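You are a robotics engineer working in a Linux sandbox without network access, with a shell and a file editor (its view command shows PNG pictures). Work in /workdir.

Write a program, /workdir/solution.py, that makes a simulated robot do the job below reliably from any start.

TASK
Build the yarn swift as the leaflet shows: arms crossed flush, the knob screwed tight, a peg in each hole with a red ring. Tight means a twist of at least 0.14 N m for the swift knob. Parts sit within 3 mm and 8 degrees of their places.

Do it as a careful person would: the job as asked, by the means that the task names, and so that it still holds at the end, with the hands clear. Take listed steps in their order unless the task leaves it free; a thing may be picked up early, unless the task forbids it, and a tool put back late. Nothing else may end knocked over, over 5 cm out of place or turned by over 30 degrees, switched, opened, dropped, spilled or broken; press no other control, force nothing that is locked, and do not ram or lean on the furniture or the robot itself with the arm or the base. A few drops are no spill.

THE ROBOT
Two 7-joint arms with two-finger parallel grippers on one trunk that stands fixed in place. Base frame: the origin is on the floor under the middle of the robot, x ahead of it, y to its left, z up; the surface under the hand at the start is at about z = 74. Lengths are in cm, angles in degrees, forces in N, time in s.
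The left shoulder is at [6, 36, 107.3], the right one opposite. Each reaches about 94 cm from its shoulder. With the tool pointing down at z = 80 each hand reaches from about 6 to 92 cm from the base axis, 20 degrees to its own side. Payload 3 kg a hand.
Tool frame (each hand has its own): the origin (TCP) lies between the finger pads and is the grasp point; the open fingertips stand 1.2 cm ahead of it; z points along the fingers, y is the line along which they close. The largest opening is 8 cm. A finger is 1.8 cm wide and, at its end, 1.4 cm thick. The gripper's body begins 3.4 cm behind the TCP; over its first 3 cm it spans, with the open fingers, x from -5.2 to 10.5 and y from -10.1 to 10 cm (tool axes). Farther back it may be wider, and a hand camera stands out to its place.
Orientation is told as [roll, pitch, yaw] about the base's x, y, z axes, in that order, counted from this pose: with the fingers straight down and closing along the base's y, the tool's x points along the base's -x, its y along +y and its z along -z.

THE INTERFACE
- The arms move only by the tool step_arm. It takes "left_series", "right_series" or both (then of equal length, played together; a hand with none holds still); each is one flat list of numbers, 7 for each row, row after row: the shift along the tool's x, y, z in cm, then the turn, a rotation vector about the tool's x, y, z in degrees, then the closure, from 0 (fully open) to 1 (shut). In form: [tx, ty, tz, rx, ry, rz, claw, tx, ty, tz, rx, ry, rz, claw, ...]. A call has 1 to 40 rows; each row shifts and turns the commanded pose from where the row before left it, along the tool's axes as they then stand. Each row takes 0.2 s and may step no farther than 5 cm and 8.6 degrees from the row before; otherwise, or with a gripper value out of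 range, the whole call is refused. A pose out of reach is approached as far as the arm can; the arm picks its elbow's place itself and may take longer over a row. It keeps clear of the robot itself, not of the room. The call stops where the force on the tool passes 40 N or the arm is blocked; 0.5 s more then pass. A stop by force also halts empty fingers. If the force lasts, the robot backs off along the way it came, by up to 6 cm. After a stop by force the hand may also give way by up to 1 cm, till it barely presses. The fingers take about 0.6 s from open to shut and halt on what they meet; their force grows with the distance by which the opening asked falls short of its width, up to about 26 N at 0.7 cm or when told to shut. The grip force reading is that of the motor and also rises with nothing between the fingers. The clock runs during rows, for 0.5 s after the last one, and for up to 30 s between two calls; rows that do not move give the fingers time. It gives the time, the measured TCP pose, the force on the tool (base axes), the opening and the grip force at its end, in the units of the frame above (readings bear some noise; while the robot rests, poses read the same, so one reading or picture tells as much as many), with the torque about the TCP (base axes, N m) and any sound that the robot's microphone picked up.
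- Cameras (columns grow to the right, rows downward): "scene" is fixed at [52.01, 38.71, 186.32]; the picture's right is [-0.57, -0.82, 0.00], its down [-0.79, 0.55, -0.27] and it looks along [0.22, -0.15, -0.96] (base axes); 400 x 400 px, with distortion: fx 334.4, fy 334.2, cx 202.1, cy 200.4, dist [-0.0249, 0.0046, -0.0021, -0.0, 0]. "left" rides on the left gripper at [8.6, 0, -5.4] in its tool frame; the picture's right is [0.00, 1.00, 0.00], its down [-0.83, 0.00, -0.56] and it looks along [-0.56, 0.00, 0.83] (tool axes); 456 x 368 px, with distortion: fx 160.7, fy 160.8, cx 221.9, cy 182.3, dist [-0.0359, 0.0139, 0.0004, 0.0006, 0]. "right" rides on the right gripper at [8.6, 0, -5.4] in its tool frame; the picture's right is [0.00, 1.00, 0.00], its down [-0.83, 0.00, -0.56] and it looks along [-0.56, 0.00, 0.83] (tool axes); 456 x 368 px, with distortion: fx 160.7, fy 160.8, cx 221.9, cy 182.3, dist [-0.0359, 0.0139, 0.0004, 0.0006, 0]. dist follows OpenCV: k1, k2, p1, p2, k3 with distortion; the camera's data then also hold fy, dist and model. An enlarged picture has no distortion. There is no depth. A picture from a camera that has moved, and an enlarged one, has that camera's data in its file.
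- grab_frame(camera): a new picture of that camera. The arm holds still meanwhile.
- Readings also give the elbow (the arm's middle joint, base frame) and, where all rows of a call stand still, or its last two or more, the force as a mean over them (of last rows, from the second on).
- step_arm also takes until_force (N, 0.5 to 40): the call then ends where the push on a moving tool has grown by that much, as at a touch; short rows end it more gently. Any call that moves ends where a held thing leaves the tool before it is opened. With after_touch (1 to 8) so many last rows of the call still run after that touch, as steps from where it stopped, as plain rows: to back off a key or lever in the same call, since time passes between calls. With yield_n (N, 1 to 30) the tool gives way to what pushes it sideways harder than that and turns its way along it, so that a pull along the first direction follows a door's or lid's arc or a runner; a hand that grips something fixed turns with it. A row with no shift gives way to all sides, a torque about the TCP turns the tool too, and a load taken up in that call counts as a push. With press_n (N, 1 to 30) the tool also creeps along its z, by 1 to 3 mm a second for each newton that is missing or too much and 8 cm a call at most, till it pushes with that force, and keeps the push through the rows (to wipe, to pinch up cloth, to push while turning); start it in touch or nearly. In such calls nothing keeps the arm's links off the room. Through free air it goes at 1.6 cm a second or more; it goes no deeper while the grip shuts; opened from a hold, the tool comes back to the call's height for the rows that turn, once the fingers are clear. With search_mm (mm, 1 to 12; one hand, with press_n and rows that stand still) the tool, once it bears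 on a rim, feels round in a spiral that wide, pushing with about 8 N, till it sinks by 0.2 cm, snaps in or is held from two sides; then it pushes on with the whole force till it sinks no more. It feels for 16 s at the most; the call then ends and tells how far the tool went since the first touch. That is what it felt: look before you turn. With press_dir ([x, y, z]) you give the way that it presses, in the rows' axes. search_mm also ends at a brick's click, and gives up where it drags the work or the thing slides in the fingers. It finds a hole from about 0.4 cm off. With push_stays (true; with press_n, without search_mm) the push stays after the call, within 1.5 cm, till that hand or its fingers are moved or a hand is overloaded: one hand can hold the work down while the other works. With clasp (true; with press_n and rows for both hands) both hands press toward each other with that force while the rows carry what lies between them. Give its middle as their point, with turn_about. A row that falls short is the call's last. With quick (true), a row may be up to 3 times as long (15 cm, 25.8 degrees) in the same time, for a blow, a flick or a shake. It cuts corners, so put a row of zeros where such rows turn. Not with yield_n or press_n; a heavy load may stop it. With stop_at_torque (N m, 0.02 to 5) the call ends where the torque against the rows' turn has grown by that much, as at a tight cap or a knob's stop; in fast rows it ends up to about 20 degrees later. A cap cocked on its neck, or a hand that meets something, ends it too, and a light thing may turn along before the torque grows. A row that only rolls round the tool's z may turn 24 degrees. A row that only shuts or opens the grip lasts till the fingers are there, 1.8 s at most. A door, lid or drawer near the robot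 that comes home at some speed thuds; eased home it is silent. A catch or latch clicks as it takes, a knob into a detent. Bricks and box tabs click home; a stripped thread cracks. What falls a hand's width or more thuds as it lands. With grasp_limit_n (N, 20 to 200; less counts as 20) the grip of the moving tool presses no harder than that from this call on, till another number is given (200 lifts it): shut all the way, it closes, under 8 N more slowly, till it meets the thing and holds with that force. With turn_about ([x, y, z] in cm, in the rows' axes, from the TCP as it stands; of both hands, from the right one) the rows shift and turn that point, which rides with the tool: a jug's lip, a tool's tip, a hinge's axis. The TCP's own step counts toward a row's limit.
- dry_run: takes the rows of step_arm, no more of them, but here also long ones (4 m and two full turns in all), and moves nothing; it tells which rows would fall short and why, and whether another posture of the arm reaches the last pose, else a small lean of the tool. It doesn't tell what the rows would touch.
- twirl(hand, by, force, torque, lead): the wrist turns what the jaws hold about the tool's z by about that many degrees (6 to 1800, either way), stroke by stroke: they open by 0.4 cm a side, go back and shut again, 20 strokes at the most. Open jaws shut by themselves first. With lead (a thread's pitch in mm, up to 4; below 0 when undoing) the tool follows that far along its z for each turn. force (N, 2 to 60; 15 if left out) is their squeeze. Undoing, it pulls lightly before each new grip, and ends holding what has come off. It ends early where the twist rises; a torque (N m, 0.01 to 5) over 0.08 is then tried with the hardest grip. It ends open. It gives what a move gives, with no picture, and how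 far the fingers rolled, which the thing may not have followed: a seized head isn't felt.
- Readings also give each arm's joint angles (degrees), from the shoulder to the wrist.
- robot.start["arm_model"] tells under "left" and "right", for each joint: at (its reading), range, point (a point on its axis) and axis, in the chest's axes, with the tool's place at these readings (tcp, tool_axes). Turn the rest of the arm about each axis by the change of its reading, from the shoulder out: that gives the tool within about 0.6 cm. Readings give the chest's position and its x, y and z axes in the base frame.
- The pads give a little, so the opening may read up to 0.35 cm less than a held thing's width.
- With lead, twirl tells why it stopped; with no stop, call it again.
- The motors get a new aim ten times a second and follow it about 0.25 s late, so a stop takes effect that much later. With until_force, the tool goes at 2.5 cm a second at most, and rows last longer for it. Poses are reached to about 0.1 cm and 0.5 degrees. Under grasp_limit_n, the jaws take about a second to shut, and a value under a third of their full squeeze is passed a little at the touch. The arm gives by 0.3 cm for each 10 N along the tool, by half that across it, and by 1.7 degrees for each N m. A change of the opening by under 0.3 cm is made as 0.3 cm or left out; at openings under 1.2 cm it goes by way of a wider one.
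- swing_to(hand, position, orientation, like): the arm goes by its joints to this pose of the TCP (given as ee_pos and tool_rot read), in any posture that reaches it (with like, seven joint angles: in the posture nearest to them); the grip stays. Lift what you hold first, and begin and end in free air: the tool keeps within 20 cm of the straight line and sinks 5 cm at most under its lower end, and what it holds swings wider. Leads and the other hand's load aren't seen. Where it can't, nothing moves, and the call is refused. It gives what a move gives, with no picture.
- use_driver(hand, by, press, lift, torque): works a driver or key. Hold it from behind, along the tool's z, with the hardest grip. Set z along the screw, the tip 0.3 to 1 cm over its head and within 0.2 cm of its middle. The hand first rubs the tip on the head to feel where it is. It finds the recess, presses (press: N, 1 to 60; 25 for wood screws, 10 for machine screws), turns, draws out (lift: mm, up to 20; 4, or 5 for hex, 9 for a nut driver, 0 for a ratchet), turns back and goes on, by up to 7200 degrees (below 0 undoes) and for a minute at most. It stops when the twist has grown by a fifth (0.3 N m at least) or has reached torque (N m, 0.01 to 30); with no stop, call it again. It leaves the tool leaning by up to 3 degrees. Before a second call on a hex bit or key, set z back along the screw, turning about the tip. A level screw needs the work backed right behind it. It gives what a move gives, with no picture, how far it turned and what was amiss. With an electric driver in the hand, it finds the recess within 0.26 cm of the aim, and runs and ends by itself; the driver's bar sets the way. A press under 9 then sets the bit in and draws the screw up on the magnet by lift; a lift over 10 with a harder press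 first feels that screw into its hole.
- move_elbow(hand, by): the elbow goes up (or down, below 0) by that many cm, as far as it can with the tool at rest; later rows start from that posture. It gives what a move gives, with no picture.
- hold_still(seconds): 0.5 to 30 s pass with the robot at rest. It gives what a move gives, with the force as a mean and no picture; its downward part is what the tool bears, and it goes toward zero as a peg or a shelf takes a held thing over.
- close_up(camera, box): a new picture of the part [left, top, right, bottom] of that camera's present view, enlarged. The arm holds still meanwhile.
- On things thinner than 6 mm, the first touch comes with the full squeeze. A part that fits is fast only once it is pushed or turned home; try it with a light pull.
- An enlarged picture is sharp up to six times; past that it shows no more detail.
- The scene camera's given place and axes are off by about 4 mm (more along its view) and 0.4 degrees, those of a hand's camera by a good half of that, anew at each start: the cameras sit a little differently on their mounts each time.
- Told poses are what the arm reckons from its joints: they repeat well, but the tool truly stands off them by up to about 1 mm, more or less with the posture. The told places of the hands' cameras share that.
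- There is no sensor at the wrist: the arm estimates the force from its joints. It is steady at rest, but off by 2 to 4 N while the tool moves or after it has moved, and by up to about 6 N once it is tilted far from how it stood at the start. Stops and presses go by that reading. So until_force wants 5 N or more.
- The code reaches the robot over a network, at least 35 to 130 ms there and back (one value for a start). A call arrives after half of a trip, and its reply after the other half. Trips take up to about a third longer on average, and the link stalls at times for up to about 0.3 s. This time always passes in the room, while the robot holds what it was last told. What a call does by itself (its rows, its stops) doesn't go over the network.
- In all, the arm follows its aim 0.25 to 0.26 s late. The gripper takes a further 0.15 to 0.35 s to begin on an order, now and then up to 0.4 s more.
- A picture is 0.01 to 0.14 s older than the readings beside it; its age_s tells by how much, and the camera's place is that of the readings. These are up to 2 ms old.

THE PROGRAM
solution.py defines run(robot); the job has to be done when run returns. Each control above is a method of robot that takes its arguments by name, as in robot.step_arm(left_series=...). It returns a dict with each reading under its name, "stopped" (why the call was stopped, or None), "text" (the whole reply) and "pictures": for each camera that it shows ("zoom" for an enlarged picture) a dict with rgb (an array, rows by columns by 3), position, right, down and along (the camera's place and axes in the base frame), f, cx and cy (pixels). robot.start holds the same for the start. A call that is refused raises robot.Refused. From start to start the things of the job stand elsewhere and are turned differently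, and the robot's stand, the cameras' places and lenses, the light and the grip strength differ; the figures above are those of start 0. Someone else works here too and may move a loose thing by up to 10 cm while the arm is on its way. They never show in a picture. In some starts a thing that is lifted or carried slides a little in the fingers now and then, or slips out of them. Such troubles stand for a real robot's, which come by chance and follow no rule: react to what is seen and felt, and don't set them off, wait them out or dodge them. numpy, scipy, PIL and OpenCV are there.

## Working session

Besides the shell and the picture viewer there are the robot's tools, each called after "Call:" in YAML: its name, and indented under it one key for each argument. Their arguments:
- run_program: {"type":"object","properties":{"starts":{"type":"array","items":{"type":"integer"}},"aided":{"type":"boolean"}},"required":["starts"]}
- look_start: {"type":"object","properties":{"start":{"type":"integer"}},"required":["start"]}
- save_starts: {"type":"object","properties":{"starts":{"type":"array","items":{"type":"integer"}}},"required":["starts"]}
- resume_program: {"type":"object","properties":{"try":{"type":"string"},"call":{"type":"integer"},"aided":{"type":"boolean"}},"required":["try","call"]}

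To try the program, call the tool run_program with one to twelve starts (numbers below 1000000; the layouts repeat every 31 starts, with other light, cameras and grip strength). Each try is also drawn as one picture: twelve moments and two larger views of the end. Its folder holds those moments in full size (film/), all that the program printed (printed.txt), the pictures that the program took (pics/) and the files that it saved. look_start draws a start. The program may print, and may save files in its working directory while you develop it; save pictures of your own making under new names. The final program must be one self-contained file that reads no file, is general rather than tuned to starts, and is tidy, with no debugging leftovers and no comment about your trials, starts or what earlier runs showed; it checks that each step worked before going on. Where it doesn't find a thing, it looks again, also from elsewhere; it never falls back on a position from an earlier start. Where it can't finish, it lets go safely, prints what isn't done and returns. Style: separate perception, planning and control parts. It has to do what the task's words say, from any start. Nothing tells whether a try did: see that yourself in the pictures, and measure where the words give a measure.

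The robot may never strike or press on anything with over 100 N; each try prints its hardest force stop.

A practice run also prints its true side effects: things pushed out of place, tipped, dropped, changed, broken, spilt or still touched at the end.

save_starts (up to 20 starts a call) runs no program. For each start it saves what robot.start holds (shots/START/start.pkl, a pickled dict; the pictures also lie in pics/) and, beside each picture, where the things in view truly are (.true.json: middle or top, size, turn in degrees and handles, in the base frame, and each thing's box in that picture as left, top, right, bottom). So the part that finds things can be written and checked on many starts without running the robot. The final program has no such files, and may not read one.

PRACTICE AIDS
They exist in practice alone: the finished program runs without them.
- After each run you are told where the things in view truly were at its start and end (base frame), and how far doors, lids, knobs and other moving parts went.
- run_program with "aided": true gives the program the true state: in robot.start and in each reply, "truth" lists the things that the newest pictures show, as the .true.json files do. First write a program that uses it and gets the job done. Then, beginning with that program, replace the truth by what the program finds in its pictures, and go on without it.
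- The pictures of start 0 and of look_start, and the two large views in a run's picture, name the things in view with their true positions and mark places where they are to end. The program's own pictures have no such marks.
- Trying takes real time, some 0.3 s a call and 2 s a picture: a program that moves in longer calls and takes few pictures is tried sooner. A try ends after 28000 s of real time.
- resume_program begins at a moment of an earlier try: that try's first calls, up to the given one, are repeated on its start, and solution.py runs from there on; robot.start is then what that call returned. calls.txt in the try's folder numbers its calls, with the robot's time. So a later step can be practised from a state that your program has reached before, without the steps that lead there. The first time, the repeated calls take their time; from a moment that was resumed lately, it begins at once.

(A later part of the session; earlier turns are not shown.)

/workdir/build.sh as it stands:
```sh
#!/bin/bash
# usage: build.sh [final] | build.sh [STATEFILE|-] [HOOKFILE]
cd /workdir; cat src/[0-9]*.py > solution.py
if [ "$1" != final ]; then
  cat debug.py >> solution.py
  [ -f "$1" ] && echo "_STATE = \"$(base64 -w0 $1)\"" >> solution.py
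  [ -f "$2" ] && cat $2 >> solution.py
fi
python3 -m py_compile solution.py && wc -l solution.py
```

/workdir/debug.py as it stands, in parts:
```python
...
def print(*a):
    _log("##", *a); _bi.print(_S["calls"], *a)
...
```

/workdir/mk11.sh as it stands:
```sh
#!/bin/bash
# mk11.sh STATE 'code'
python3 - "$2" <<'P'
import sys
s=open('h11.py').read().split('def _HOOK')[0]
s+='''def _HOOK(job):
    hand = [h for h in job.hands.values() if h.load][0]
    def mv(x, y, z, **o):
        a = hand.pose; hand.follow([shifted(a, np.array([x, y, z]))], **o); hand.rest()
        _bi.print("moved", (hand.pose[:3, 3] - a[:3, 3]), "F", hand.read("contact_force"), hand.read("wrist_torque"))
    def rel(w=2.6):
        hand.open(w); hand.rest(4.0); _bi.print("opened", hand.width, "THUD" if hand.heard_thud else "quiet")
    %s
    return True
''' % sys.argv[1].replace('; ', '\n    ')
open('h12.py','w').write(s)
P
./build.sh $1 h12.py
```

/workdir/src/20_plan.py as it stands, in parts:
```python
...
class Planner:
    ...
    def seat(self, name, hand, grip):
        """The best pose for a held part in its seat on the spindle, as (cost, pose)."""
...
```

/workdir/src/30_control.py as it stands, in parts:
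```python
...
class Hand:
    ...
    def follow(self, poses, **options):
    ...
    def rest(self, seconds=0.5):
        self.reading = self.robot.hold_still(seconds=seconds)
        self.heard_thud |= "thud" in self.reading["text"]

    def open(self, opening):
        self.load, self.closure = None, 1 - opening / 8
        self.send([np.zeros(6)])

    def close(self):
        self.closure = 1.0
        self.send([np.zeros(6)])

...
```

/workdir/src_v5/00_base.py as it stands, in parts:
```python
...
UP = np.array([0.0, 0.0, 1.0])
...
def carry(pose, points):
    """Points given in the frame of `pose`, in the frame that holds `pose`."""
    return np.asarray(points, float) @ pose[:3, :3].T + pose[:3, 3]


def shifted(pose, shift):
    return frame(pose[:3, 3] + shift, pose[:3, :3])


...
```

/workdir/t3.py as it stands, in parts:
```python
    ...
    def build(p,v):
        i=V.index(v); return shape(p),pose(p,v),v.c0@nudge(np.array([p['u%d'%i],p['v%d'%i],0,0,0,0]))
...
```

```bash
cd /workdir; ./mk11.sh runs/061_start207/state484.z 'mv(0, 0.12, 0); rel(); hand.close(); mv(0, -0.12, 0); rel(); hand.close(); mv(0, 0.15, 0); rel(); hand.close(); mv(0, 0.15, 0); rel()'
```

```text
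2678 solution.py
```

Call:
resume_program:
  try: "runs/061_start207"
  call: 506
  aided: true

```text
start 207: the program ran to its end; ended at 632 s after 22 calls; force stops 0; side effects: none; picture: runs/067_start207/film.png
truly, at the start (base frame, cm): swift foot middle [73.6, 18.6, 78.2], turned 38.0 degrees; bearing ring middle [82.7, -3.5, 74.5], turned 115.0 degrees; lower swift arm middle [78.9, 37.1, 75.0], turned 1.0 degrees; upper swift arm middle [83.4, 50.2, 75.0], turned 12.0 degrees; skein peg middle [76.0, -11.0, 79.9], turned -90.0 degrees; skein peg middle [76.0, -16.0, 79.9], turned -90.0 degrees; skein peg middle [76.0, -21.0, 79.9], turned -90.0 degrees; skein peg middle [76.0, -26.0, 79.9], turned -90.0 degrees; swift knob middle [69.1, -32.8, 75.3], turned 125.0 degrees
truly, at the end (base frame, cm): swift foot middle [61.4, 4.0, 78.2], turned -63.0 degrees; lower swift arm middle [61.4, 4.1, 80.0], turned 176.0 degrees; upper swift arm middle [61.4, 4.1, 80.0], turned -94.0 degrees; skein peg middle [60.6, -7.9, 84.9], turned -139.0 degrees; skein peg middle [76.0, -16.0, 79.9], turned -90.0 degrees; skein peg middle [62.3, 16.1, 84.9], turned -139.0 degrees; skein peg middle [76.0, -26.0, 79.9], turned -90.0 degrees; swift knob middle [61.4, 4.0, 82.5], turned -122.0 degrees
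moved [ 0.    0.08 -0.01] F [0.4, 1.6, 0.8] [-0.26, 0.13, 0.36]
opened 2.55 quiet
moved [-0.01 -0.08  0.01] F [0.0, 2.5, 0.4] [-0.31, 0.16, 0.24]
opened 2.55 quiet
moved [ 0.02  0.1  -0.01] F [0.9, 2.4, 0.3] [-0.38, 0.21, 0.17]
opened 2.55 quiet
moved [-0.01  0.11 -0.01] F [1.3, 0.5, 0.5] [-0.51, 0.17, 0.27]
opened 2.55 quiet
```

```bash
cd /workdir; cat > bench.py <<'E'
def _HOOK(job):
    hand = [h for h in job.hands.values() if h.load][0]
    rng = np.random.default_rng(SEED)
    hand.load = None
    out = np.array([0.07, 1.0, 0]); side = np.cross(out, UP)
    start = hand.pose; tip0 = carry(start, (0, 0, 8.2)) + 0.06 * out - 0.06 * UP
    def tip(): return carry(hand.pose, (0, 0, 8.2))
    def go(p, step=0.23, **o):
        s = p - tip(); n = max(round(np.linalg.norm(s) / step), 1)
        return hand.follow([shifted(hand.pose, s * (k + 1) / n) for k in range(n)], **o)
    def err(): return "%+.2f/%+.2f" % ((tip() - tip0) @ out, (tip() - tip0) @ side)
    go(tip() + 0.12 * out); hand.open(2.6); hand.rest(2); hand.close()
    notes = []
    for k in range(N):
        z = tip()[2]; seat = np.r_[tip0[:2], z]
        aim = seat + rng.normal(0, SIG) * out + rng.normal(0, SIG) * side
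        if MODE == "A":
            go(aim + 1.05 * UP, 0.5); a = err()
            go(np.r_[tip()[:2], z + 0.3 * (tip0[2] - z)], until_force=7); notes.append("%s>%s z%+.2f" % (a, err(), tip()[2] - z))
            t1 = hand.heard_thud
            hand.open(2.6); hand.rest(1.5); hand.close()
            if hand.heard_thud or abs(hand.width - 1.28) > 0.1:
                _bi.print("THROW at", k, "held" if t1 else "released", hand.width, notes[-3:]); return True
        if MODE == "B":
            if k == 0: zz = z
            seat[2] = aim[2] = zz
            go(aim + 1.72 * UP, 0.15, until_force=7)
            go(aim + 1.05 * UP, until_force=7); notes.append(err()); hand.rest(1.0)
            if hand.heard_thud:
                _bi.print("THROW at", k, notes[-3:]); return True
    _bi.print("no throw in", N, "sd", np.std([float(n[:5]) for n in notes]).round(3))
    return True
E
cat > mkb.sh <<'E'
#!/bin/bash
(echo "$1"; cat ${3:-bench.py}) > h12.py; ./build.sh ${2:-runs/061_start207/state484.z} h12.py
E
chmod +x mkb.sh; ./mkb.sh 'MODE="A"; SEED=1; N=120; SIG=0.035'
```

```text
2679 solution.py
```

Call:
resume_program:
  try: "runs/061_start207"
  call: 506
  aided: true

```text
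start 207: the program ran to its end; ended at 617 s after 17 calls; force stops 0; side effects: none; picture: runs/068_start207/film.png
truly, at the start (base frame, cm): swift foot middle [73.6, 18.6, 78.2], turned 38.0 degrees; bearing ring middle [82.7, -3.5, 74.5], turned 115.0 degrees; lower swift arm middle [78.9, 37.1, 75.0], turned 1.0 degrees; upper swift arm middle [83.4, 50.2, 75.0], turned 12.0 degrees; skein peg middle [76.0, -11.0, 79.9], turned -90.0 degrees; skein peg middle [76.0, -16.0, 79.9], turned -90.0 degrees; skein peg middle [76.0, -21.0, 79.9], turned -90.0 degrees; skein peg middle [76.0, -26.0, 79.9], turned -90.0 degrees; swift knob middle [69.1, -32.8, 75.3], turned 125.0 degrees
truly, at the end (base frame, cm): swift foot middle [61.4, 4.0, 78.2], turned -62.0 degrees; lower swift arm middle [61.4, 4.0, 80.0], turned 160.0 degrees; upper swift arm middle [61.4, 4.0, 80.0], turned -110.0 degrees; skein peg middle [70.1, -18.4, 74.8], turned 144.0 degrees; skein peg middle [76.0, -16.0, 79.9], turned -90.0 degrees; skein peg middle [80.8, 5.7, 74.8], turned -29.0 degrees; skein peg middle [76.0, -26.0, 79.9], turned -90.0 degrees; swift knob middle [61.4, 4.0, 82.5], turned -122.0 degrees
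THROW at 1 released 0.0 ['+0.05/-0.01>+0.04/-0.00 z-0.01', '+0.03/-0.02>+0.02/-0.08 z+0.05']
```

```bash
cd /workdir; ./mkb.sh 'MODE="B"; SEED=1; N=150; SIG=0.035'
```

```text
2679 solution.py
```

Call:
resume_program:
  try: "runs/061_start207"
  call: 506
  aided: true

```text
start 207: the program ran to its end; ended at 1256 s after 457 calls; force stops 0; side effects: swift peg2 is still touched; picture: runs/069_start207/film.png
truly, at the start (base frame, cm): swift foot middle [73.6, 18.6, 78.2], turned 38.0 degrees; bearing ring middle [82.7, -3.5, 74.5], turned 115.0 degrees; lower swift arm middle [78.9, 37.1, 75.0], turned 1.0 degrees; upper swift arm middle [83.4, 50.2, 75.0], turned 12.0 degrees; skein peg middle [76.0, -11.0, 79.9], turned -90.0 degrees; skein peg middle [76.0, -16.0, 79.9], turned -90.0 degrees; skein peg middle [76.0, -21.0, 79.9], turned -90.0 degrees; skein peg middle [76.0, -26.0, 79.9], turned -90.0 degrees; swift knob middle [69.1, -32.8, 75.3], turned 125.0 degrees
truly, at the end (base frame, cm): swift foot middle [61.4, 4.0, 78.2], turned -62.0 degrees; lower swift arm middle [61.4, 4.0, 80.0], turned 176.0 degrees; upper swift arm middle [61.4, 4.1, 80.0], turned -94.0 degrees; skein peg middle [60.6, -7.9, 84.9], turned -139.0 degrees; skein peg middle [76.0, -16.0, 79.9], turned -90.0 degrees; skein peg middle [62.3, 16.1, 85.4], turned -139.0 degrees; skein peg middle [76.0, -26.0, 79.9], turned -90.0 degrees; swift knob middle [61.4, 4.0, 82.5], turned -122.0 degrees
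no throw in 150 sd 0.046
```

```bash
cd /workdir; ls; cat mkb.sh; cat bench.py; cat build.sh; cat lg.sh
```

```text
__pycache__
bench.py
build.sh
bundle.py
cal3.pkl
debug.py
dev.py
e1.py
e10.py
e11.py
e12.py
e2.py
e3.py
e4.py
e5.py
e6.py
e7.py
e8.py
e9.py
ed.py
good_v1.py
h1.py
h10.py
h11.py
h12.py
h2.py
h3.py
h4.py
h5.py
h6.py
h7.py
h8.py
h9.py
hx.py
jt.py
lay.sh
lg.sh
m.py
mk11.sh
mk6.py
mkb.sh
mont.py
pics
runs
shots
snap.py
solution.py
src
src_v1
src_v2
src_v3
src_v4
src_v5
start0
stats.py
t1.py
t10.py
t11.py
t12.py
t13.py
t14.py
t15.py
t16.py
t2.py
t3.py
t4.py
t5.py
t6.py
t7.py
t8.py
t9.py
t_dump.py
t_edge.py
t_mont.py
t_mount.py
t_reach.py
worlds.pkl
xlib.py
zz.sh
#!/bin/bash
(echo "$1"; cat ${3:-bench.py}) > h12.py; ./build.sh ${2:-runs/061_start207/state484.z} h12.py
def _HOOK(job):
    hand = [h for h in job.hands.values() if h.load][0]
    rng = np.random.default_rng(SEED)
    hand.load = None
    out = np.array([0.07, 1.0, 0]); side = np.cross(out, UP)
    start = hand.pose; tip0 = carry(start, (0, 0, 8.2)) + 0.06 * out - 0.06 * UP
    def tip(): return carry(hand.pose, (0, 0, 8.2))
    def go(p, step=0.23, **o):
        s = p - tip(); n = max(round(np.linalg.norm(s) / step), 1)
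        return hand.follow([shifted(hand.pose, s * (k + 1) / n) for k in range(n)], **o)
    def err(): return "%+.2f/%+.2f" % ((tip() - tip0) @ out, (tip() - tip0) @ side)
    go(tip() + 0.12 * out); hand.open(2.6); hand.rest(2); hand.close()
    notes = []
    for k in range(N):
        z = tip()[2]; seat = np.r_[tip0[:2], z]
        aim = seat + rng.normal(0, SIG) * out + rng.normal(0, SIG) * side
        if MODE == "A":
            go(aim + 1.05 * UP, 0.5); a = err()
            go(np.r_[tip()[:2], z + 0.3 * (tip0[2] - z)], until_force=7); notes.append("%s>%s z%+.2f" % (a, err(), tip()[2] - z))
            t1 = hand.heard_thud
            hand.open(2.6); hand.rest(1.5); hand.close()
            if hand.heard_thud or abs(hand.width - 1.28) > 0.1:
                _bi.print("THROW at", k, "held" if t1 else "released", hand.width, notes[-3:]); return True
        if MODE == "B":
            if k == 0: zz = z
            seat[2] = aim[2] = zz
            go(aim + 1.72 * UP, 0.15, until_force=7)
            go(aim + 1.05 * UP, until_force=7); notes.append(err()); hand.rest(1.0)
            if hand.heard_thud:
                _bi.print("THROW at", k, notes[-3:]); return True
    _bi.print("no throw in", N, "sd", np.std([float(n[:5]) for n in notes]).round(3))
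    return True
#!/bin/bash
# usage: build.sh [final] | build.sh [STATEFILE|-] [HOOKFILE]
cd /workdir; cat src/[0-9]*.py > solution.py
if [ "$1" != final ]; then
  cat debug.py >> solution.py
  [ -f "$1" ] && echo "_STATE = \"$(base64 -w0 $1)\"" >> solution.py
  [ -f "$2" ] && cat $2 >> solution.py
fi
python3 -m py_compile solution.py && wc -l solution.py
#!/bin/bash
# lg.sh RUNDIR FROM TO [width] : log lines between calls
awk -F'[][]' -v a=$2 -v b=$3 '{split($2,x," "); if (x[1]+0>=a && x[1]+0<=b) print}' runs/$1*/log.txt | grep -v "advance\|put_back.*None" | sed -E 's/^\[ *([0-9]+) +[0-9.]+\] */\1 /; s/  +/ /g; s/\[ /[/g' | cut -c1-${4:-150}
```

```bash
cd /workdir; cat src/40_job.py
```

```text
# =============================================================================
# Control: the job, step by step
# =============================================================================

PARKING = {"left": tool_pose((56, 70, 102), 34), "right": tool_pose((60, -58, 102), -22)}
SURVEY_STOPS = (("left", 54), ("right", -2), ("right", -28), ("left", 26))
SURVEY_ROUNDS = ((62, 103, 0, 8), (56, 98, 35, 20), (66, 101, -35, 0))  # x, z, yaw, tilt
# The wrist's turn, and where the tool stands from the thing that it shows to its camera: ahead, left, up.
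CALIBRATION_STOPS = ((110, -3, 7, 20), (55, 3, -7, 24), (0, -2, 0, 15), (-55, -3, -7, 20), (-110, 3, 7, 24),
                     (-40, 2, 0, 15))
# Where a peg is tried, from where a hole of the rack seems to be: along and across the camera's view.
PECKS = ((0, 0), (0.2, 0), (-0.2, 0), (0, 0.18), (0, -0.18), (0.4, 0), (-0.4, 0),
         (0.25, 0.18), (-0.25, -0.18), (0.25, -0.18), (-0.25, 0.18))
# The same for a hole of the cross: outward along its arm, and across it.
AIMS = ((0.01, 0), (0, 0), (0.06, 0.04), (-0.06, -0.04), (0.1, -0.08), (-0.1, 0.08))
PITCH, STROKE = 0.15, 284
TIGHT, TIGHTENING_PUSH = 0.18, 6
PATIENCE = 14


class Job:
    """Builds the swift; after any setback it looks round again and takes up the step that is due."""

    def __init__(self, robot):
        self.robot = robot
        self.hands = {name: Hand(robot, name) for name in HANDS}
        self.world = World()
        self.planner = Planner(self.world)
        self.observer = Observer(self.world)
        self.tight = False
        self.in_doubt = True
        self.out_of_reach = set()

    def run(self):
        record, stalls, done = 0, 0, False
        while not done and stalls < PATIENCE:
            done = self.attempt(self.advance)
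            progress = len(self.world.mounted) + self.tight
            record, stalls = max(record, progress), 0 if progress > record else stalls + 1
        for hand in self.hands.values():
            for action in (self.put_back, self.let_go, self.park):
                self.attempt(functools.partial(action, hand))
        undone = [f"the {name} isn't mounted" for name in SEAT if name not in self.world.mounted]
        undone += ["the knob isn't tight"] * (not self.tight)
        undone += [f"{name} isn't in a red hole" for name in PEGS if name not in self.world.mounted]
        print("Not done: " + "; ".join(undone) if undone else "The swift is built.")

    def attempt(self, action):
        """Runs an action; a refused call and a fit that has no solution count as setbacks, too."""
        try:
            return action()
        except (Setback, self.robot.Refused, ValueError) as setback:
            print("setback:", setback)
            if isinstance(setback, Slip):
                self.world.lost[setback.name] = setback.pose
            self.in_doubt = True
            return False

    def advance(self):
        """Does the step that is due; True once the swift is seen to be complete."""
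        world = self.world
        if self.in_doubt or any(hand.heard_thud for hand in self.hands.values()):
            self.in_doubt = True
            for hand in self.hands.values():
                self.put_back(hand)
            self.look_around()
            self.in_doubt = self.hands["left"].heard_thud = self.hands["right"].heard_thud = False
        if "foot" not in world.poses or "rack" not in world.poses:
            raise Setback("the foot and the rack have to be found first")
        for name in HANDS:
            if self.hands[name].calibrations_left:
                self.ready(name)
        to_spot = (Planner.pick_for_spot, self.set_aside)
        tipped = [name for name, pose in world.poses.items() if is_tipped(name, pose) and name not in self.out_of_reach]
        due = [name for name in SEAT if name not in world.mounted]
        if tipped:
            self.handle(tipped[0], [(Planner.pick_for_rack, self.rack_peg)] * (tipped[0] in PEGS) + [to_spot])
        elif "lower arm" in due and self.make_room():
            pass
        elif due:
            self.handle(due[0], [(Planner.pick_for_seat, self.thread_on), to_spot])
        elif not self.tight:
            self.screw_down()
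        elif world.empty_holes():
            self.fill_hole()
        else:
            self.inspect()
            return self.tight and not world.empty_holes()
        return False

    def handle(self, name, ways):
        """Deals with a part in the first of the ways that is open, or else makes way to it.

        Each way is a pair: the planner's method that finds a grasp, and what is then done with the load.
        """
        if name not in self.world.poses or name in self.out_of_reach:
            self.out_of_reach.clear()
            raise Setback(f"the {name} isn't at hand")
        for purpose, deliver in ways:
            aim = Planner.pick_plainly if deliver in (self.set_aside, self.rack_peg) else purpose
            grasp = purpose(self.planner, name)
            if not (grasp and self.world.planted()):
                slide = self.planner.spin(lambda planner: cost_of(aim(planner, name)), 5.0)
                if slide:
                    return self.slide(slide)
            if grasp:
                return deliver(self.fetch(name, purpose))
        slide = None if aim(self.planner, name) else self.planner.slide_for(name, aim)
        return self.slide(slide) if slide else self.rake_out(name)

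    def make_room(self):
        """Deals with one thing that isn't well placed for building; False if all are."""
        world, planner = self.world, self.planner
        site = world.axis if world.mounted else planner.site()
        small = world.loose(("ring", "knob"))
        if site is None:
            awkward = sorted(world.loose(ARMS), key=lambda name: gap(world.poses[name][:3, 3], world.axis))
        elif gap(site, world.axis) > 1:
            awkward = [name for name in small if gap(world.poses[name][:3, 3], site) < 11.5] + ["foot"]
        else:
            awkward = [name for name in small if not planner.mountable(name)]
        if awkward[:1] == ["foot"]:
            self.handle("foot", [(Planner.pick_for_site, lambda hand: self.set_down(hand, site))])
        elif awkward:
            self.handle(awkward[0], [(Planner.pick_for_spot, self.set_aside)])
        return bool(awkward)

    # ---- getting about ----

    def travel(self, hand, goal):
        load = hand.load and (hand.load, hand.held)
        route = self.planner.route(hand.name, hand.pose, goal, hand.width, load)
        if route is None:
            raise Setback(f"the {hand.name} hand has no clear way")
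        for pose in route:
            if not hand.is_at(pose, 0.3, 1):
                hand.glide(pose)

    def park(self, hand):
        if not hand.is_at(PARKING[hand.name], 2, 10):
            self.travel(hand, PARKING[hand.name])
        if hand.swivel > 20:
            hand.square_up()

    def ready(self, name):
        """The hand of this name, with the other one out of its way and its camera calibrated."""
        hand = self.hands[name]
        for other in self.hands.values():
            if other is not hand or hand.swivel > 55:
                self.park(other)
        if hand.calibrations_left and ("foot" in self.world.poses or "rack" in self.world.poses):
            hand.calibrations_left -= 1
            self.calibrate(hand)
        return hand

    # ---- looking ----

    def look(self, hand):
        wide = hand.look()
        self.observer.watch(wide)
        return wide

    def survey_rounds(self):
        """Sets of views: first round the places where things were lost, then of the whole table."""
        for name, pose in list(self.world.lost.items()):
            if name in self.world.lost and name != "foot":
                position = np.r_[middle_of(name, pose)[:2], TABLE]
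                yield [wide for _, wide in self.views_of(position, 21, 3)]
        for x, z, yaw, tilt in SURVEY_ROUNDS:
            views = []
            for hand in self.hands.values() if self.world.poses else ():
                self.park(hand)
            for name, y in SURVEY_STOPS:
                self.travel(self.hands[name], tool_pose((x, y, z), yaw, tilt))
                views.append(self.hands[name].look())
            yield views

    def look_around(self):
        """Surveys the table, again from elsewhere while anything is missing."""
        world, inspected = self.world, False
        for views in filter(None, self.survey_rounds()):
            survey = self.observer.start_survey(views)
            if "lower arm" in world.mounted and "foot" in world.poses and not inspected:
                self.inspect()
                inspected = True
            self.observer.take_stock(survey, self.examine)
            if not world.missing():
                return
        print("not found:", ", ".join(world.missing()))

    def views_of(self, position, height, count):
        """Takes the nearest hand round a position, and yields it with its view at each stop."""
        hand = self.ready(nearest_hand(position))
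        for pose in self.planner.viewpoints(hand.name, hand.mount, position, height, count):
            self.travel(hand, pose)
            yield hand, hand.look()

    def examine(self, name, hint):
        """Looks closely at a place where a lost part may be."""
        size = 17 if name in ARMS else 7.5 if name in PEGS else 3.5
        region, views = carry(hint, corners(box(size, min(size, 3.5), 0, 2.5), 0)), []
        for hand, wide in self.views_of(hint[:3, 3], 16 if name in ARMS else 11, 3):
            views.append(hand.look_closer(wide, region))
        if views:
            self.observer.identify(hand, name, hint, views)

    def calibrate(self, hand):
        """Shows the hand's camera the foot or the rack from several sides."""
        poses = self.world.poses
        name = min((name for name in ("foot", "rack") if name in poses),
                   key=lambda name: gap(poses[name][:3, 3], SHOULDERS[hand.name]))
        centre, spheres, pairs = poses[name][:3, 3], self.world.spheres(), []
        for turned, ahead, left, up in CALIBRATION_STOPS:
            yaw = wrist_yaw(hand.name, centre, turned)
            position = within_reach(hand.name, carry(level(centre, yaw), (ahead, left, up)), 72)
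            pose = tool_pose(position, wrist_yaw(hand.name, position, turned))
            while clearance([pose], hand_boxes(8), spheres) < 3:
                pose = shifted(pose, 2 * UP)
            self.travel(hand, pose)
            wide = self.look(hand)
            pairs.append([wide, hand.look_closer(wide, placed_balls(name, poses[name])[:, :3])])
        self.observer.calibrate(hand, name, pairs)

    def inspect(self, name=None):
        """Looks at the swift, to see how the cross stands, whether the knob is down and where pegs are."""
        world, observer = self.world, self.observer
        hand = self.ready(name or nearest_hand(world.axis))
        toward = bearing(hand.name, world.axis)
        self.travel(hand, tool_pose(within_reach(hand.name, world.axis - 5 * heading(toward) + 28 * UP, 72), toward))
        wide = hand.look()
        observer.read_cross(hand, wide)
        if not self.tight:
            return
        planted = world.planted()
        for name in planted:
            world.forget(name)
        names = planted + [name for name in PEGS if name not in planted]
        for hole in world.empty_holes():
            observer.read_hole(hand, wide, hole, names)
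        for hole in world.empty_holes():
            if any(name in world.lost for name in planted):
                for hand, wide in self.views_of(hole.position, 14, 1):
                    observer.read_hole(hand, wide, hole, names)
        if any(name in world.lost for name in planted) and not self.in_doubt:
            raise Setback("a peg has left its hole")

    # ---- taking and leaving ----

    def reach_for(self, name, purpose):
        """Brings open fingers round a part, by the grasp that `purpose` plans."""
        def planned(hands):
            grasp = purpose(self.planner, name, hands)
            if grasp is None:
                raise Setback(f"no hand can take the {name}")
            return grasp, shifted(grasp.pose @ grasp.grip, LOOK_HEIGHT * UP)

        hand = self.ready(planned(HANDS)[0].hand)
        grasp, above = planned([hand.name])
        for _ in range(3):
            hand.open(grasp.opening)
            self.travel(hand, above)
            wide = self.look(hand)
            self.observer.pinpoint(hand, wide, name, 1.2)
            if name in ARMS:
                self.observer.read_rings(wide, name)
            grasp, above = planned([hand.name])
            if hand.is_at(above, 2, 20):
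                break
        hand.open(grasp.opening)
        self.travel(hand, above)
        hand.settle(above)
        goal, before = grasp.pose @ grasp.grip, middle_of(name, self.world.poses[name])
        if hand.probe(goal, step=0.5) and hand.pose[2, 3] > goal[2, 3] + 0.25:
            self.world.forget(name)
            raise Setback(f"the fingers met something on the way to the {name}")
        pose = self.observer.pinpoint(hand, hand.look(), name, 0.4)
        hand.settle(shifted(goal, (middle_of(name, pose) - before) * [1, 1, 0]))
        return hand, grasp

    def clasp(self, hand, name):
        hand.close()
        if abs(hand.width - hold_of(name).width + 0.05) > 0.35:
            self.world.forget(name)
            raise Setback(f"the fingers didn't close on the {name}")

    def fetch(self, name, purpose):
        """Picks a part up, and returns the hand that holds it."""
        hand, grasp = self.reach_for(name, purpose)
        self.clasp(hand, name)
        hand.load, hand.origin = name, self.world.take(name)
        offset = carry(inverse(hand.pose), hand.origin[:3, 3]) * [1, 0, 1]
        hand.held = frame(offset, grasp.grip[:3, :3].T)
        hand.follow(glide_path(hand.name, hand.pose, shifted(hand.pose, 2.5 * UP), 0.7, 3))
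        return hand

    def release(self, hand, pose):
        """Lets go of the load at the pose where it stands, and rises to look at it."""
        self.world.move(hand.load, pose)
        return self.withdraw(hand, hold_of(hand.load).openings[-1])

    @staticmethod
    def withdraw(hand, opening):
        hand.open(opening)
        hand.rest(1.0)
        hand.rise(LOOK_HEIGHT)
        return hand.look()

    def set_down(self, hand, position):
        _, pose = self.planner.place(hand.load, hand.name, hand.grip, position)
        self.lay_at(hand, pose)

    def set_aside(self, hand):
        """Puts the load on a free spot, as nearly upright as the hand can."""
        _, pose = self.planner.spot_finder(hand.load, hand.origin[:3, 3])(hand.name, hand.grip)
        self.lay_at(hand, pose)

    def lay_at(self, hand, pose):
        name = hand.load
        if pose is None:
            raise Setback(f"there is no place for the {name}")
        self.travel(hand, shifted(pose, 3 * UP) @ hand.grip)
        self.observer.measure_load(hand, self.look(hand))
        hand.settle(shifted(pose, 1.0 * UP) @ hand.grip)
        if hand.probe(pose @ hand.grip, step=0.3) and hand.load_pose[2, 3] > pose[2, 3] + 0.7:
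            raise Setback(f"something lies under the {name}")
        wide = self.release(hand, pose)
        if lean_of(pose) < 1:
            self.observer.pinpoint(hand, wide, name, 0.6)
        else:
            self.world.forget(name)
            self.in_doubt = True

    def put_back(self, hand):
        """Frees a hand: a peg goes back in the rack if it can, anything else on the table."""
        name, failures = hand.load, hand.failed_returns
        hand.failed_returns += 1
        if not name or failures > 3:
            self.let_go(hand)
        elif name in PEGS and failures < 2 and self.planner.rack_place(name, hand.name, hand.grip)[1] is not None:
            self.rack_peg(hand)
        elif name == "foot":
            self.set_down(hand, hand.origin[:3, 3])
        else:
            self.set_aside(hand)
        hand.failed_returns = 0

    def let_go(self, hand):
        """Lowers any load till it rests on something, and opens the fingers."""
        if hand.load:
            hand.probe(shifted(hand.pose, -lowest(hand.load_pose, part_of(hand.load).boxes) * UP))
            self.world.lost[hand.load] = hand.load_pose
        if hand.closure == 1:
            hand.open(min(hand.width + 1.5, 8))

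    # ---- making way ----

    def slide(self, slide):
        """Moves an arm without lifting it.  Open fingers turn the cross, as a grip could jolt its pegs out."""
        name, world = slide.arm, self.world
        hand, _ = self.reach_for(name, lambda planner, name, hands: planner.pick_for_slide(name, hands, slide))
        if name not in world.mounted or slide.shift.any():
            self.clasp(hand, name)
        start = hand.pose
        hand.follow([motion @ start for motion in slide_path(world.poses[name], slide.shift, slide.angle, 1.2)],
                    until_force=14)
        world.move(name, flattened(hand.pose) @ inverse(flattened(start)) @ world.poses[name])
        self.observer.pinpoint(hand, self.withdraw(hand, hold_of(name).openings[-1] + 0.5), name, 2.0)

    def rake_out(self, name):
        """Pushes a small part that no hand can take, with a peg, to where one can."""
        world, planner = self.world, self.planner
        exits = [] if name in ARMS + ("foot",) or planner.pick_plainly(name) else planner.exits(name)
        purpose = functools.partial(Planner.pick_for_rake, name=name, exits=exits)
        pegs = [peg for peg in PEGS if peg in world.poses and peg != name and not is_tipped(peg, world.poses[peg])]
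        costs = {peg: cost_of(purpose(planner, peg, HANDS)) + 5 * (peg in world.mounted) for peg in pegs if exits}
        if min(costs.values(), default=np.inf) == np.inf:
            self.out_of_reach.add(name)
            raise Setback(f"no hand can get at the {name}")
        hand = self.fetch(min(costs, key=costs.get), purpose)
        for _ in range(8):
            later = planner.supposing(hand.load, hand.origin)
            if later.pick_plainly(name) or not self.push(hand, name, later.exits(name)):
                break
        self.put_back(hand)

    def push(self, hand, name, exits):
        """Gives a part one short push with the held peg; False if there is no way to."""
        push = self.planner.push(name, exits, hand.load, hand.name, hand.grip)
        if push.start is None:
            return False
        before = middle_of(name, self.world.poses[name])
        self.travel(hand, shifted(push.start, 4 * UP) @ hand.grip)
        wide = self.look(hand)
        self.observer.measure_load(hand, wide)
        pose = self.observer.pinpoint(hand, wide, name, 1.2)
        start = shifted(push.start, (middle_of(name, pose) - before) * [1, 1, 0])
        hand.settle(shifted(start, 3 * UP) @ hand.grip)
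        if not hand.probe(start @ hand.grip):
            hand.probe(shifted(start, push.shift) @ hand.grip, step=0.3)
            self.world.move(name, shifted(pose, 0.85 * push.shift))
            hand.glide(shifted(hand.pose, -0.1 * push.shift))
        hand.rise(4)
        self.observer.pinpoint(hand, hand.look(), name, 2.0)
        return True

    # ---- the spindle ----

    def thread_on(self, hand):
        """Lowers the held part over the spindle into its seat."""
        name, world = hand.load, self.world
        _, seat = self.planner.seat(name, hand.name, hand.grip)
        if seat is None:
            raise Setback(f"the {name} can't be brought to the spindle")
        yaw, tip = yaw_of(seat), (SPINDLE_TOP - SEAT[name]) * UP
        for attempt in range(4):
            aside = 5 * heading(yaw + 90) * (name in ARMS)
            if (aside @ heading(bearing(hand.name, world.axis))) > 0:
                aside = -aside
            self.travel(hand, shifted(level(world.axis + SEAT[name] * UP, yaw), tip + 2.5 * UP + aside) @ hand.grip)
            wide = self.look(hand)
            self.observer.measure_load(hand, wide)
            if name == "upper arm":
                lower = self.observer.locate(hand, wide, "lower arm", (0.8, 0.8, 0.2, 1, 1, 4))
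                yaw += wrapped(yaw_of(lower) + 90 - yaw, 180)
            self.observer.locate(hand, wide, "foot", (0.8, 0.8, 0.2, 0, 0, 0))
            seat = level(world.axis + SEAT[name] * UP, yaw)
            hand.glide(shifted(seat, tip + 1.2 * UP) @ hand.grip)
            hand.settle(shifted(seat, tip + 0.3 * UP) @ hand.grip)
            if self.start_thread(hand, seat) if name == "knob" else self.lower_onto(hand, seat, 0.1 * attempt):
                return
            hand.glide(shifted(seat, tip + 1.5 * UP) @ hand.grip)
        raise Setback(f"the {name} doesn't go on the spindle")

    def lower_onto(self, hand, seat, search):
        """Slides the held part down the spindle and leaves it; False if it doesn't get there."""
        name, world = hand.load, self.world
        entered = shifted(seat, (SPINDLE_TOP - SEAT[name] - 0.6) * UP) @ hand.grip
        if hand.probe(entered, step=0.15):
            hand.wiggle(0.12 + search)
            if hand.pose[2, 3] > entered[2, 3] + 0.2:
                return False
        goal = shifted(seat, 0.05 * UP) @ hand.grip
        for _ in range(4):
            if not hand.probe(goal, step=0.25) or hand.pose[2, 3] < goal[2, 3] + 0.25:
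                break
            hand.wiggle(0.12)
        else:
            return False
        pose = self.observer.locate(hand, self.release(hand, seat), name, (0.3, 0.3, 0.6, 2, 2, 3 * (name in ARMS)))
        if not world.seated(name):
            raise Setback(f"the {name} isn't down in its seat")
        world.mount(name, pose)
        return True

    def start_thread(self, hand, seat):
        """Sets the knob on the spindle and gives it its first turn; False if it stays on the spindle's tip."""
        entered = TABLE + SPINDLE_TOP - 0.3
        hand.probe(shifted(seat, (entered - seat[2, 3]) * UP) @ hand.grip, force=5, step=0.1)
        tool, centre = hand.pose, hand.load_pose[:3, 3]
        angles = np.arange(8, wrist_turn(hand.name, tool) + WRIST_SPAN - 8, 8)
        hand.follow([orbit(centre, -angle) @ tool for angle in angles], press_n=4)
        for radius in (0.1, 0.22):
            if hand.load_pose[2, 3] > entered:
                hand.wiggle(radius, 7)
        if hand.load_pose[2, 3] > entered:
            hand.rise(1.5)
            return False
        self.world.mount("knob", level(hand.load_pose[:3, 3]))
        hand.open(hold_of("knob").openings[0])
        return True

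    def screw_down(self):
        """Runs the knob down the thread stroke by stroke, and tightens it."""
        world = self.world
        name = min(HANDS, key=lambda name: gap(self.hands[name].pose[:3, 3], world.axis)
                   + 100 * (gap(world.axis, SHOULDERS[name]) > 79))
        hand, site, last, idle, twists = self.ready(name), world.axis, np.inf, [], []
        for _ in range(14):
            idle += self.regrip_knob(hand)
            height = world.poses["knob"][2, 3] - TABLE - SEAT["knob"]
            if gap(hand.pose[:3, 3], site) > 0.4:
                hand.glide(shifted(hand.pose, (site - hand.pose[:3, 3]) * [1, 1, 0]))
                world.move("foot", level(site))
            if 0.12 < height < last - 0.04:
                hand.roll(STROKE, PITCH * STROKE / 360)
            elif self.tighten(hand, np.mean(idle), twists):
                break
            last = height
        else:
            raise Setback("the knob doesn't get tight")
        hand.rise(LOOK_HEIGHT)
        if self.observer.knob_gap(hand, hand.look()) > 0.3:
            raise Setback("the knob is stiff, but not down")
        self.tight = True
        self.inspect(hand.name)

    def regrip_knob(self, hand):
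        """Takes the knob with the wrist wound back; returns what the wrist's torque read with no load."""
        world, grip = self.world, shifted(grip_on("knob"), 0.15 * UP)
        yaw = wrist_yaw(hand.name, world.axis, STROKE / 2)
        hand.open(hold_of("knob").openings[0])
        if gap(hand.pose[:3, 3], world.axis) > 1 or hand.pose[2, 3] > world.poses["knob"][2, 3] + 3:
            self.travel(hand, level(world.poses["knob"][:3, 3] + LOOK_HEIGHT * UP, yaw - 120) @ grip)
            knob = self.observer.locate(hand, hand.look(), "knob", (1, 1, 0.6, 0, 0, 0))
            hand.settle(level(knob[:3, 3] + 3 * UP, yaw - 120) @ grip)
            hand.probe(level(knob[:3, 3], yaw - 120) @ grip)
        back, readings = wrist_turn(hand.name, hand.pose) - STROKE / 2, []
        for _ in range(4):
            hand.roll(back / 4)
            readings.append(hand.twist)
        knob = self.observer.locate(hand, hand.look(), "knob", (1.0, 1.0, 0.4, 0, 0, 0))
        world.move("foot", level((*knob[:2, 3], TABLE)))
        world.move("knob", knob)
        hand.settle(level(knob[:3, 3], yaw) @ grip)
        self.clasp(hand, "knob")
        return readings

    @staticmethod
    def tighten(hand, idle, twists):
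        """Gives the knob one slow stroke, pushing so that the foot grips the table; True once it is tight.

        A single reading of the torque is too rough, so the twist counts as a mean over many steps.
        """
        def tight():
            return len(twists) >= 16 and np.mean(twists[-16:]) - idle > TIGHT

        push = dict(press_n=TIGHTENING_PUSH, push_stays=True)
        hand.send([np.zeros(6)] * 4, **push)
        for _ in range(STROKE // 8):
            if not tight():
                hand.roll(8, rate=4, **push)
                twists.append(hand.twist)
        hand.glide(shifted(hand.pose, 0.15 * UP))
        hand.open(hold_of("knob").openings[0])
        return tight()

    # ---- the pegs ----

    def fill_hole(self):
        """Plants the handiest peg, once the cross stands so that all its empty holes are in reach, if it can."""
        world, planner = self.world, self.planner
        pegs = world.loose(PEGS)
        if not pegs:
            raise Setback("no peg is at hand")
        name = min(pegs, key=lambda name: cost_of(planner.pick(name)) + 50 * (name in self.out_of_reach))
        slide = planner.spin(Planner.planting_cost, 0.0)
        return self.slide(slide) if slide else self.handle(name, [(Planner.pick_for_hole, self.plant)])

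    def plant(self, hand):
        """Stands the held peg in a hole with a red ring.

        The cross tips under the least push, so the peg only goes deep once it is seen to have entered.
        """
        name, world = hand.load, self.world
        _, hole, seat = self.planner.best_hole(name, hand.name, hand.grip)
        if seat is None:
            raise Setback("no empty hole is in reach")
        focus = [np.add(box(1.7, 1.7, 0.5, ARM_HEIGHT), (hole.offset, 0, 0))]
        self.travel(hand, shifted(seat, (TENON + 3) * UP) @ hand.grip)
        for outward, aside in AIMS:
            for hover in (0.6, 0.22):
                wide = self.look(hand)
                self.observer.measure_load(hand, wide)
                arm = self.observer.locate(hand, wide, hole.arm, (0.5, 0.5, 0.2, 1, 1, 3), focus)
                aim = (hole.offset + outward * np.sign(hole.offset), aside, ARM_HEIGHT - TENON)
                seat = frame(carry(arm, aim), seat[:3, :3])
                hand.settle(shifted(seat, (TENON + hover) * UP) @ hand.grip)
            hand.probe(shifted(seat, (TENON - 0.45) * UP) @ hand.grip, step=0.23)
            if self.observer.depth_in_hole(hand, hole, focus) > 0.33:
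                hand.probe(shifted(hand.pose, (seat[2, 3] - hand.load_pose[2, 3]) * UP), step=0.23)
                return world.mount(name, self.leave_peg(hand, seat))
            hand.probe(shifted(seat, (TENON + 1) * UP) @ hand.grip, step=0.1)
        raise Setback("the peg doesn't go into its hole")

    def rack_peg(self, hand):
        """Stands the held peg in the rack, feeling for the hole where it misses it."""
        name, world = hand.load, self.world
        _, seat = self.planner.rack_place(name, hand.name, hand.grip)
        if seat is None:
            raise Setback("the peg can't be brought to the rack")
        hole = carry(inverse(world.poses["rack"]), seat[:3, 3])
        for pose in self.planner.viewpoints(hand.name, hand.mount, world.poses["rack"][:3, 3], 22, 1):
            self.travel(hand, pose)
            self.observer.locate(hand, hand.look(), "rack", (0.7, 0.7, 0.1, 0, 0, 1))
        seat = frame(carry(world.poses["rack"], hole), seat[:3, :3])
        self.travel(hand, shifted(seat, (TENON + 2.5) * UP) @ hand.grip)
        self.observer.measure_load(hand, hand.look())
        for ahead, aside in PECKS:
            aim = seat @ frame((ahead, aside, 0))
            hand.settle(shifted(aim, (TENON + 0.4) * UP) @ hand.grip)
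            if not hand.probe(shifted(aim, 0.6 * UP) @ hand.grip, force=6, step=0.15):
                hand.probe(aim @ hand.grip, step=0.2)
                return self.leave_peg(hand, seat)
            hand.rise(0.8)
        raise Setback("the peg doesn't go into the rack")

    def leave_peg(self, hand, seat):
        """Lets go of a peg in a hole, and returns how it is seen to stand."""
        name = hand.load
        pose = self.observer.locate(hand, self.release(hand, seat), name, (0.5, 0.5, 0.8, 3, 3, 0), SHAFT)
        if pose[2, 3] > seat[2, 3] + 0.3:
            raise Setback("the peg isn't down in its hole")
        return pose


def run(robot):
    Job(robot).run()
```

```bash
cd /workdir; cat src/30_control.py; cat mk11.sh
```

```text
# =============================================================================
# Control: one hand with its arm and its camera
# =============================================================================

def camera_pose(picture):
    axes = np.stack([picture["right"], picture["down"], picture["along"]], -1)
    return rigid(frame(picture["position"], axes))


class Hand:
    """Moves one arm, works its fingers and takes pictures with its camera."""

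    def __init__(self, robot, name):
        self.robot, self.name = robot, name
        self.reading = robot.start
        self.closure, self.offset = 0.0, np.eye(4)
        self.load, self.held, self.origin = None, None, None
        self.told_mount = inverse(self.pose) @ camera_pose(robot.start["pictures"][name])
        self.mount = self.told_mount
        self.calibrations_left, self.failed_returns = 3, 0
        self.heard_thud = False

    def read(self, key):
        return self.reading[f"{self.name}_{key}"]

    @property
    def told_pose(self):
        return frame(self.read("ee_pos"), turn(*self.read("tool_rot")) @ TOOL_DOWN)

    @property
    def pose(self):
        """The tool's pose as its camera's place gives it; the told one differs by up to a millimetre, with posture."""
        return self.told_pose @ self.offset

    @property
    def width(self):
        return self.read("width")

    @property
    def twist(self):
        return self.read("wrist_torque")[2]

    @property
    def swivel(self):
        """How far the upper arm has turned about itself; with many moves it drifts toward the joint's limit."""
        return abs(self.read("joint angles")[2])

    @property
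    def load_pose(self):
        return self.pose @ self.held

    @property
    def grip(self):
        """Where the tool stands in the frame of its load."""
        return inverse(self.held)

    # ---- moving ----

    def send(self, steps, **options):
        """Plays rows of six numbers with the present closure, and tells why they stopped."""
        series = [float(value) for step in steps for value in (*step, self.closure)]
        self.reading = self.robot.step_arm(**{f"{self.name}_series": series}, **options)
        self.heard_thud |= "thud" in self.reading["text"]
        stopped = self.reading["stopped"]
        if self.load and (self.width < hold_of(self.load).width - 0.6 or "left the tool" in (stopped or "")):
            slip, self.load = Slip(self.load, self.load_pose), None
            raise slip
        return stopped

    def follow(self, poses, **options):
        steps = []
        for before, after in zip([self.pose] + poses, poses):
            change = inverse(before) @ after
            steps.append(np.r_[change[:3, 3], Rotation.from_matrix(change[:3, :3]).as_rotvec(degrees=True)])
        for first in range(0, len(steps), 40):
            stopped = self.send(steps[first:first + 40], **options)
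            if stopped:
                return stopped
        return None

    def glide(self, goal):
        """Goes straight to a pose through free air."""
        step, swing = (3.0, 6.5) if self.load else (4.6, 8.2)
        stopped = self.follow(glide_path(self.name, self.pose, goal, step, swing))
        if stopped or not self.is_at(goal, 1.5, 6):
            raise Setback(f"the {self.name} hand didn't get to its place ({stopped})")

    def is_at(self, goal, distance, angle):
        error = inverse(self.pose) @ goal
        return (np.linalg.norm(error[:3, 3]) < distance
                and np.degrees(Rotation.from_matrix(error[:3, :3]).magnitude()) < angle)

    def aligned(self, goal):
        """The present pose, shifted so that the load, or else the TCP, comes to where it would be at the goal."""
        tip = self.held[:3, 3] if self.load else np.zeros(3)
        return shifted(self.pose, carry(goal, tip) - carry(self.pose, tip))

    def settle(self, goal):
        """Goes exactly to a pose.  The arm leaves out very small orders, so it comes from a little above."""
        above = shifted(goal, 0.35 * UP)
        if not self.is_at(above, 0.15, 1.0):
            self.glide(above)
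        self.glide(self.aligned(goal))

    def probe(self, goal, force=7.0, step=0.4):
        """Goes slowly toward a pose, without turning; True if it met something on the way."""
        shift = self.aligned(goal)[:3, 3] - self.pose[:3, 3]
        count = max(round(np.linalg.norm(shift) / step), 1)
        return bool(self.follow([shifted(self.pose, shift * (k + 1) / count) for k in range(count)], until_force=force))

    def roll(self, angle, advance=0.0, rate=20, **options):
        """Turns the tool about its own axis, clockwise as seen from above, by `rate` degrees a row."""
        count = int(np.ceil(abs(angle) / rate)) or 1
        if self.send([np.array([0, 0, advance, 0, 0, angle]) / count] * count, **options):
            raise Setback(f"the {self.name} hand was stopped while it turned")

    def wiggle(self, radius, push=3):
        """Goes once round a small level circle under a light push down."""
        start = self.pose
        self.follow([shifted(start, radius * heading(angle)) for angle in range(0, 391, 30)] + [start],
                    press_n=push, press_dir=[float(value) for value in -start[2, :3]])

    def square_up(self):
        """Brings the elbow back to the top, with the tool where it is."""
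        position = self.read("ee_pos")
        self.reading = self.robot.swing_to(hand=self.name, position=position, orientation=self.read("tool_rot"),
                                           like=[float(bearing(self.name, position)), 12, 0, 110, 0, 58, 0])

    def rise(self, height):
        self.glide(shifted(self.pose, height * UP))

    def rest(self, seconds=0.5):
        self.reading = self.robot.hold_still(seconds=seconds)
        self.heard_thud |= "thud" in self.reading["text"]

    def open(self, opening):
        self.load, self.closure = None, 1 - opening / 8
        self.send([np.zeros(6)])

    def close(self):
        self.closure = 1.0
        self.send([np.zeros(6)])

    # ---- looking ----

    def view(self, picture):
        tool = camera_pose(picture) @ inverse(self.told_mount)
        return View(picture, tool @ self.mount, tool, [(tool, hand_screens(self.width))])

    def look(self):
        self.rest()
        wide = self.view(self.robot.grab_frame(camera=self.name)["pictures"][self.name])
        self.offset = inverse(self.told_pose) @ wide.tool
        return wide

    def look_closer(self, wide, points):
        """An enlarged picture of the part of the wide view that holds these points."""
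        pixels = np.clip(wide.project(points), 0, wide.size)
        low, high = pixels.min(0), pixels.max(0)
        half = wide.size * np.clip(((high - low + 10) / wide.size).max(), 1 / 6, 1) / 2
        middle = np.clip((low + high) / 2, half, wide.size - half)
        reply = self.robot.close_up(camera=self.name, box=[float(v) for v in (*(middle - half), *(middle + half))])
        return self.view(reply["pictures"]["zoom"])
#!/bin/bash
# mk11.sh STATE 'code'
python3 - "$2" <<'P'
import sys
s=open('h11.py').read().split('def _HOOK')[0]
s+='''def _HOOK(job):
    hand = [h for h in job.hands.values() if h.load][0]
    def mv(x, y, z, **o):
        a = hand.pose; hand.follow([shifted(a, np.array([x, y, z]))], **o); hand.rest()
        _bi.print("moved", (hand.pose[:3, 3] - a[:3, 3]), "F", hand.read("contact_force"), hand.read("wrist_torque"))
    def rel(w=2.6):
        hand.open(w); hand.rest(4.0); _bi.print("opened", hand.width, "THUD" if hand.heard_thud else "quiet")
    %s
    return True
''' % sys.argv[1].replace('; ', '\n    ')
open('h12.py','w').write(s)
P
./build.sh $1 h12.py
```

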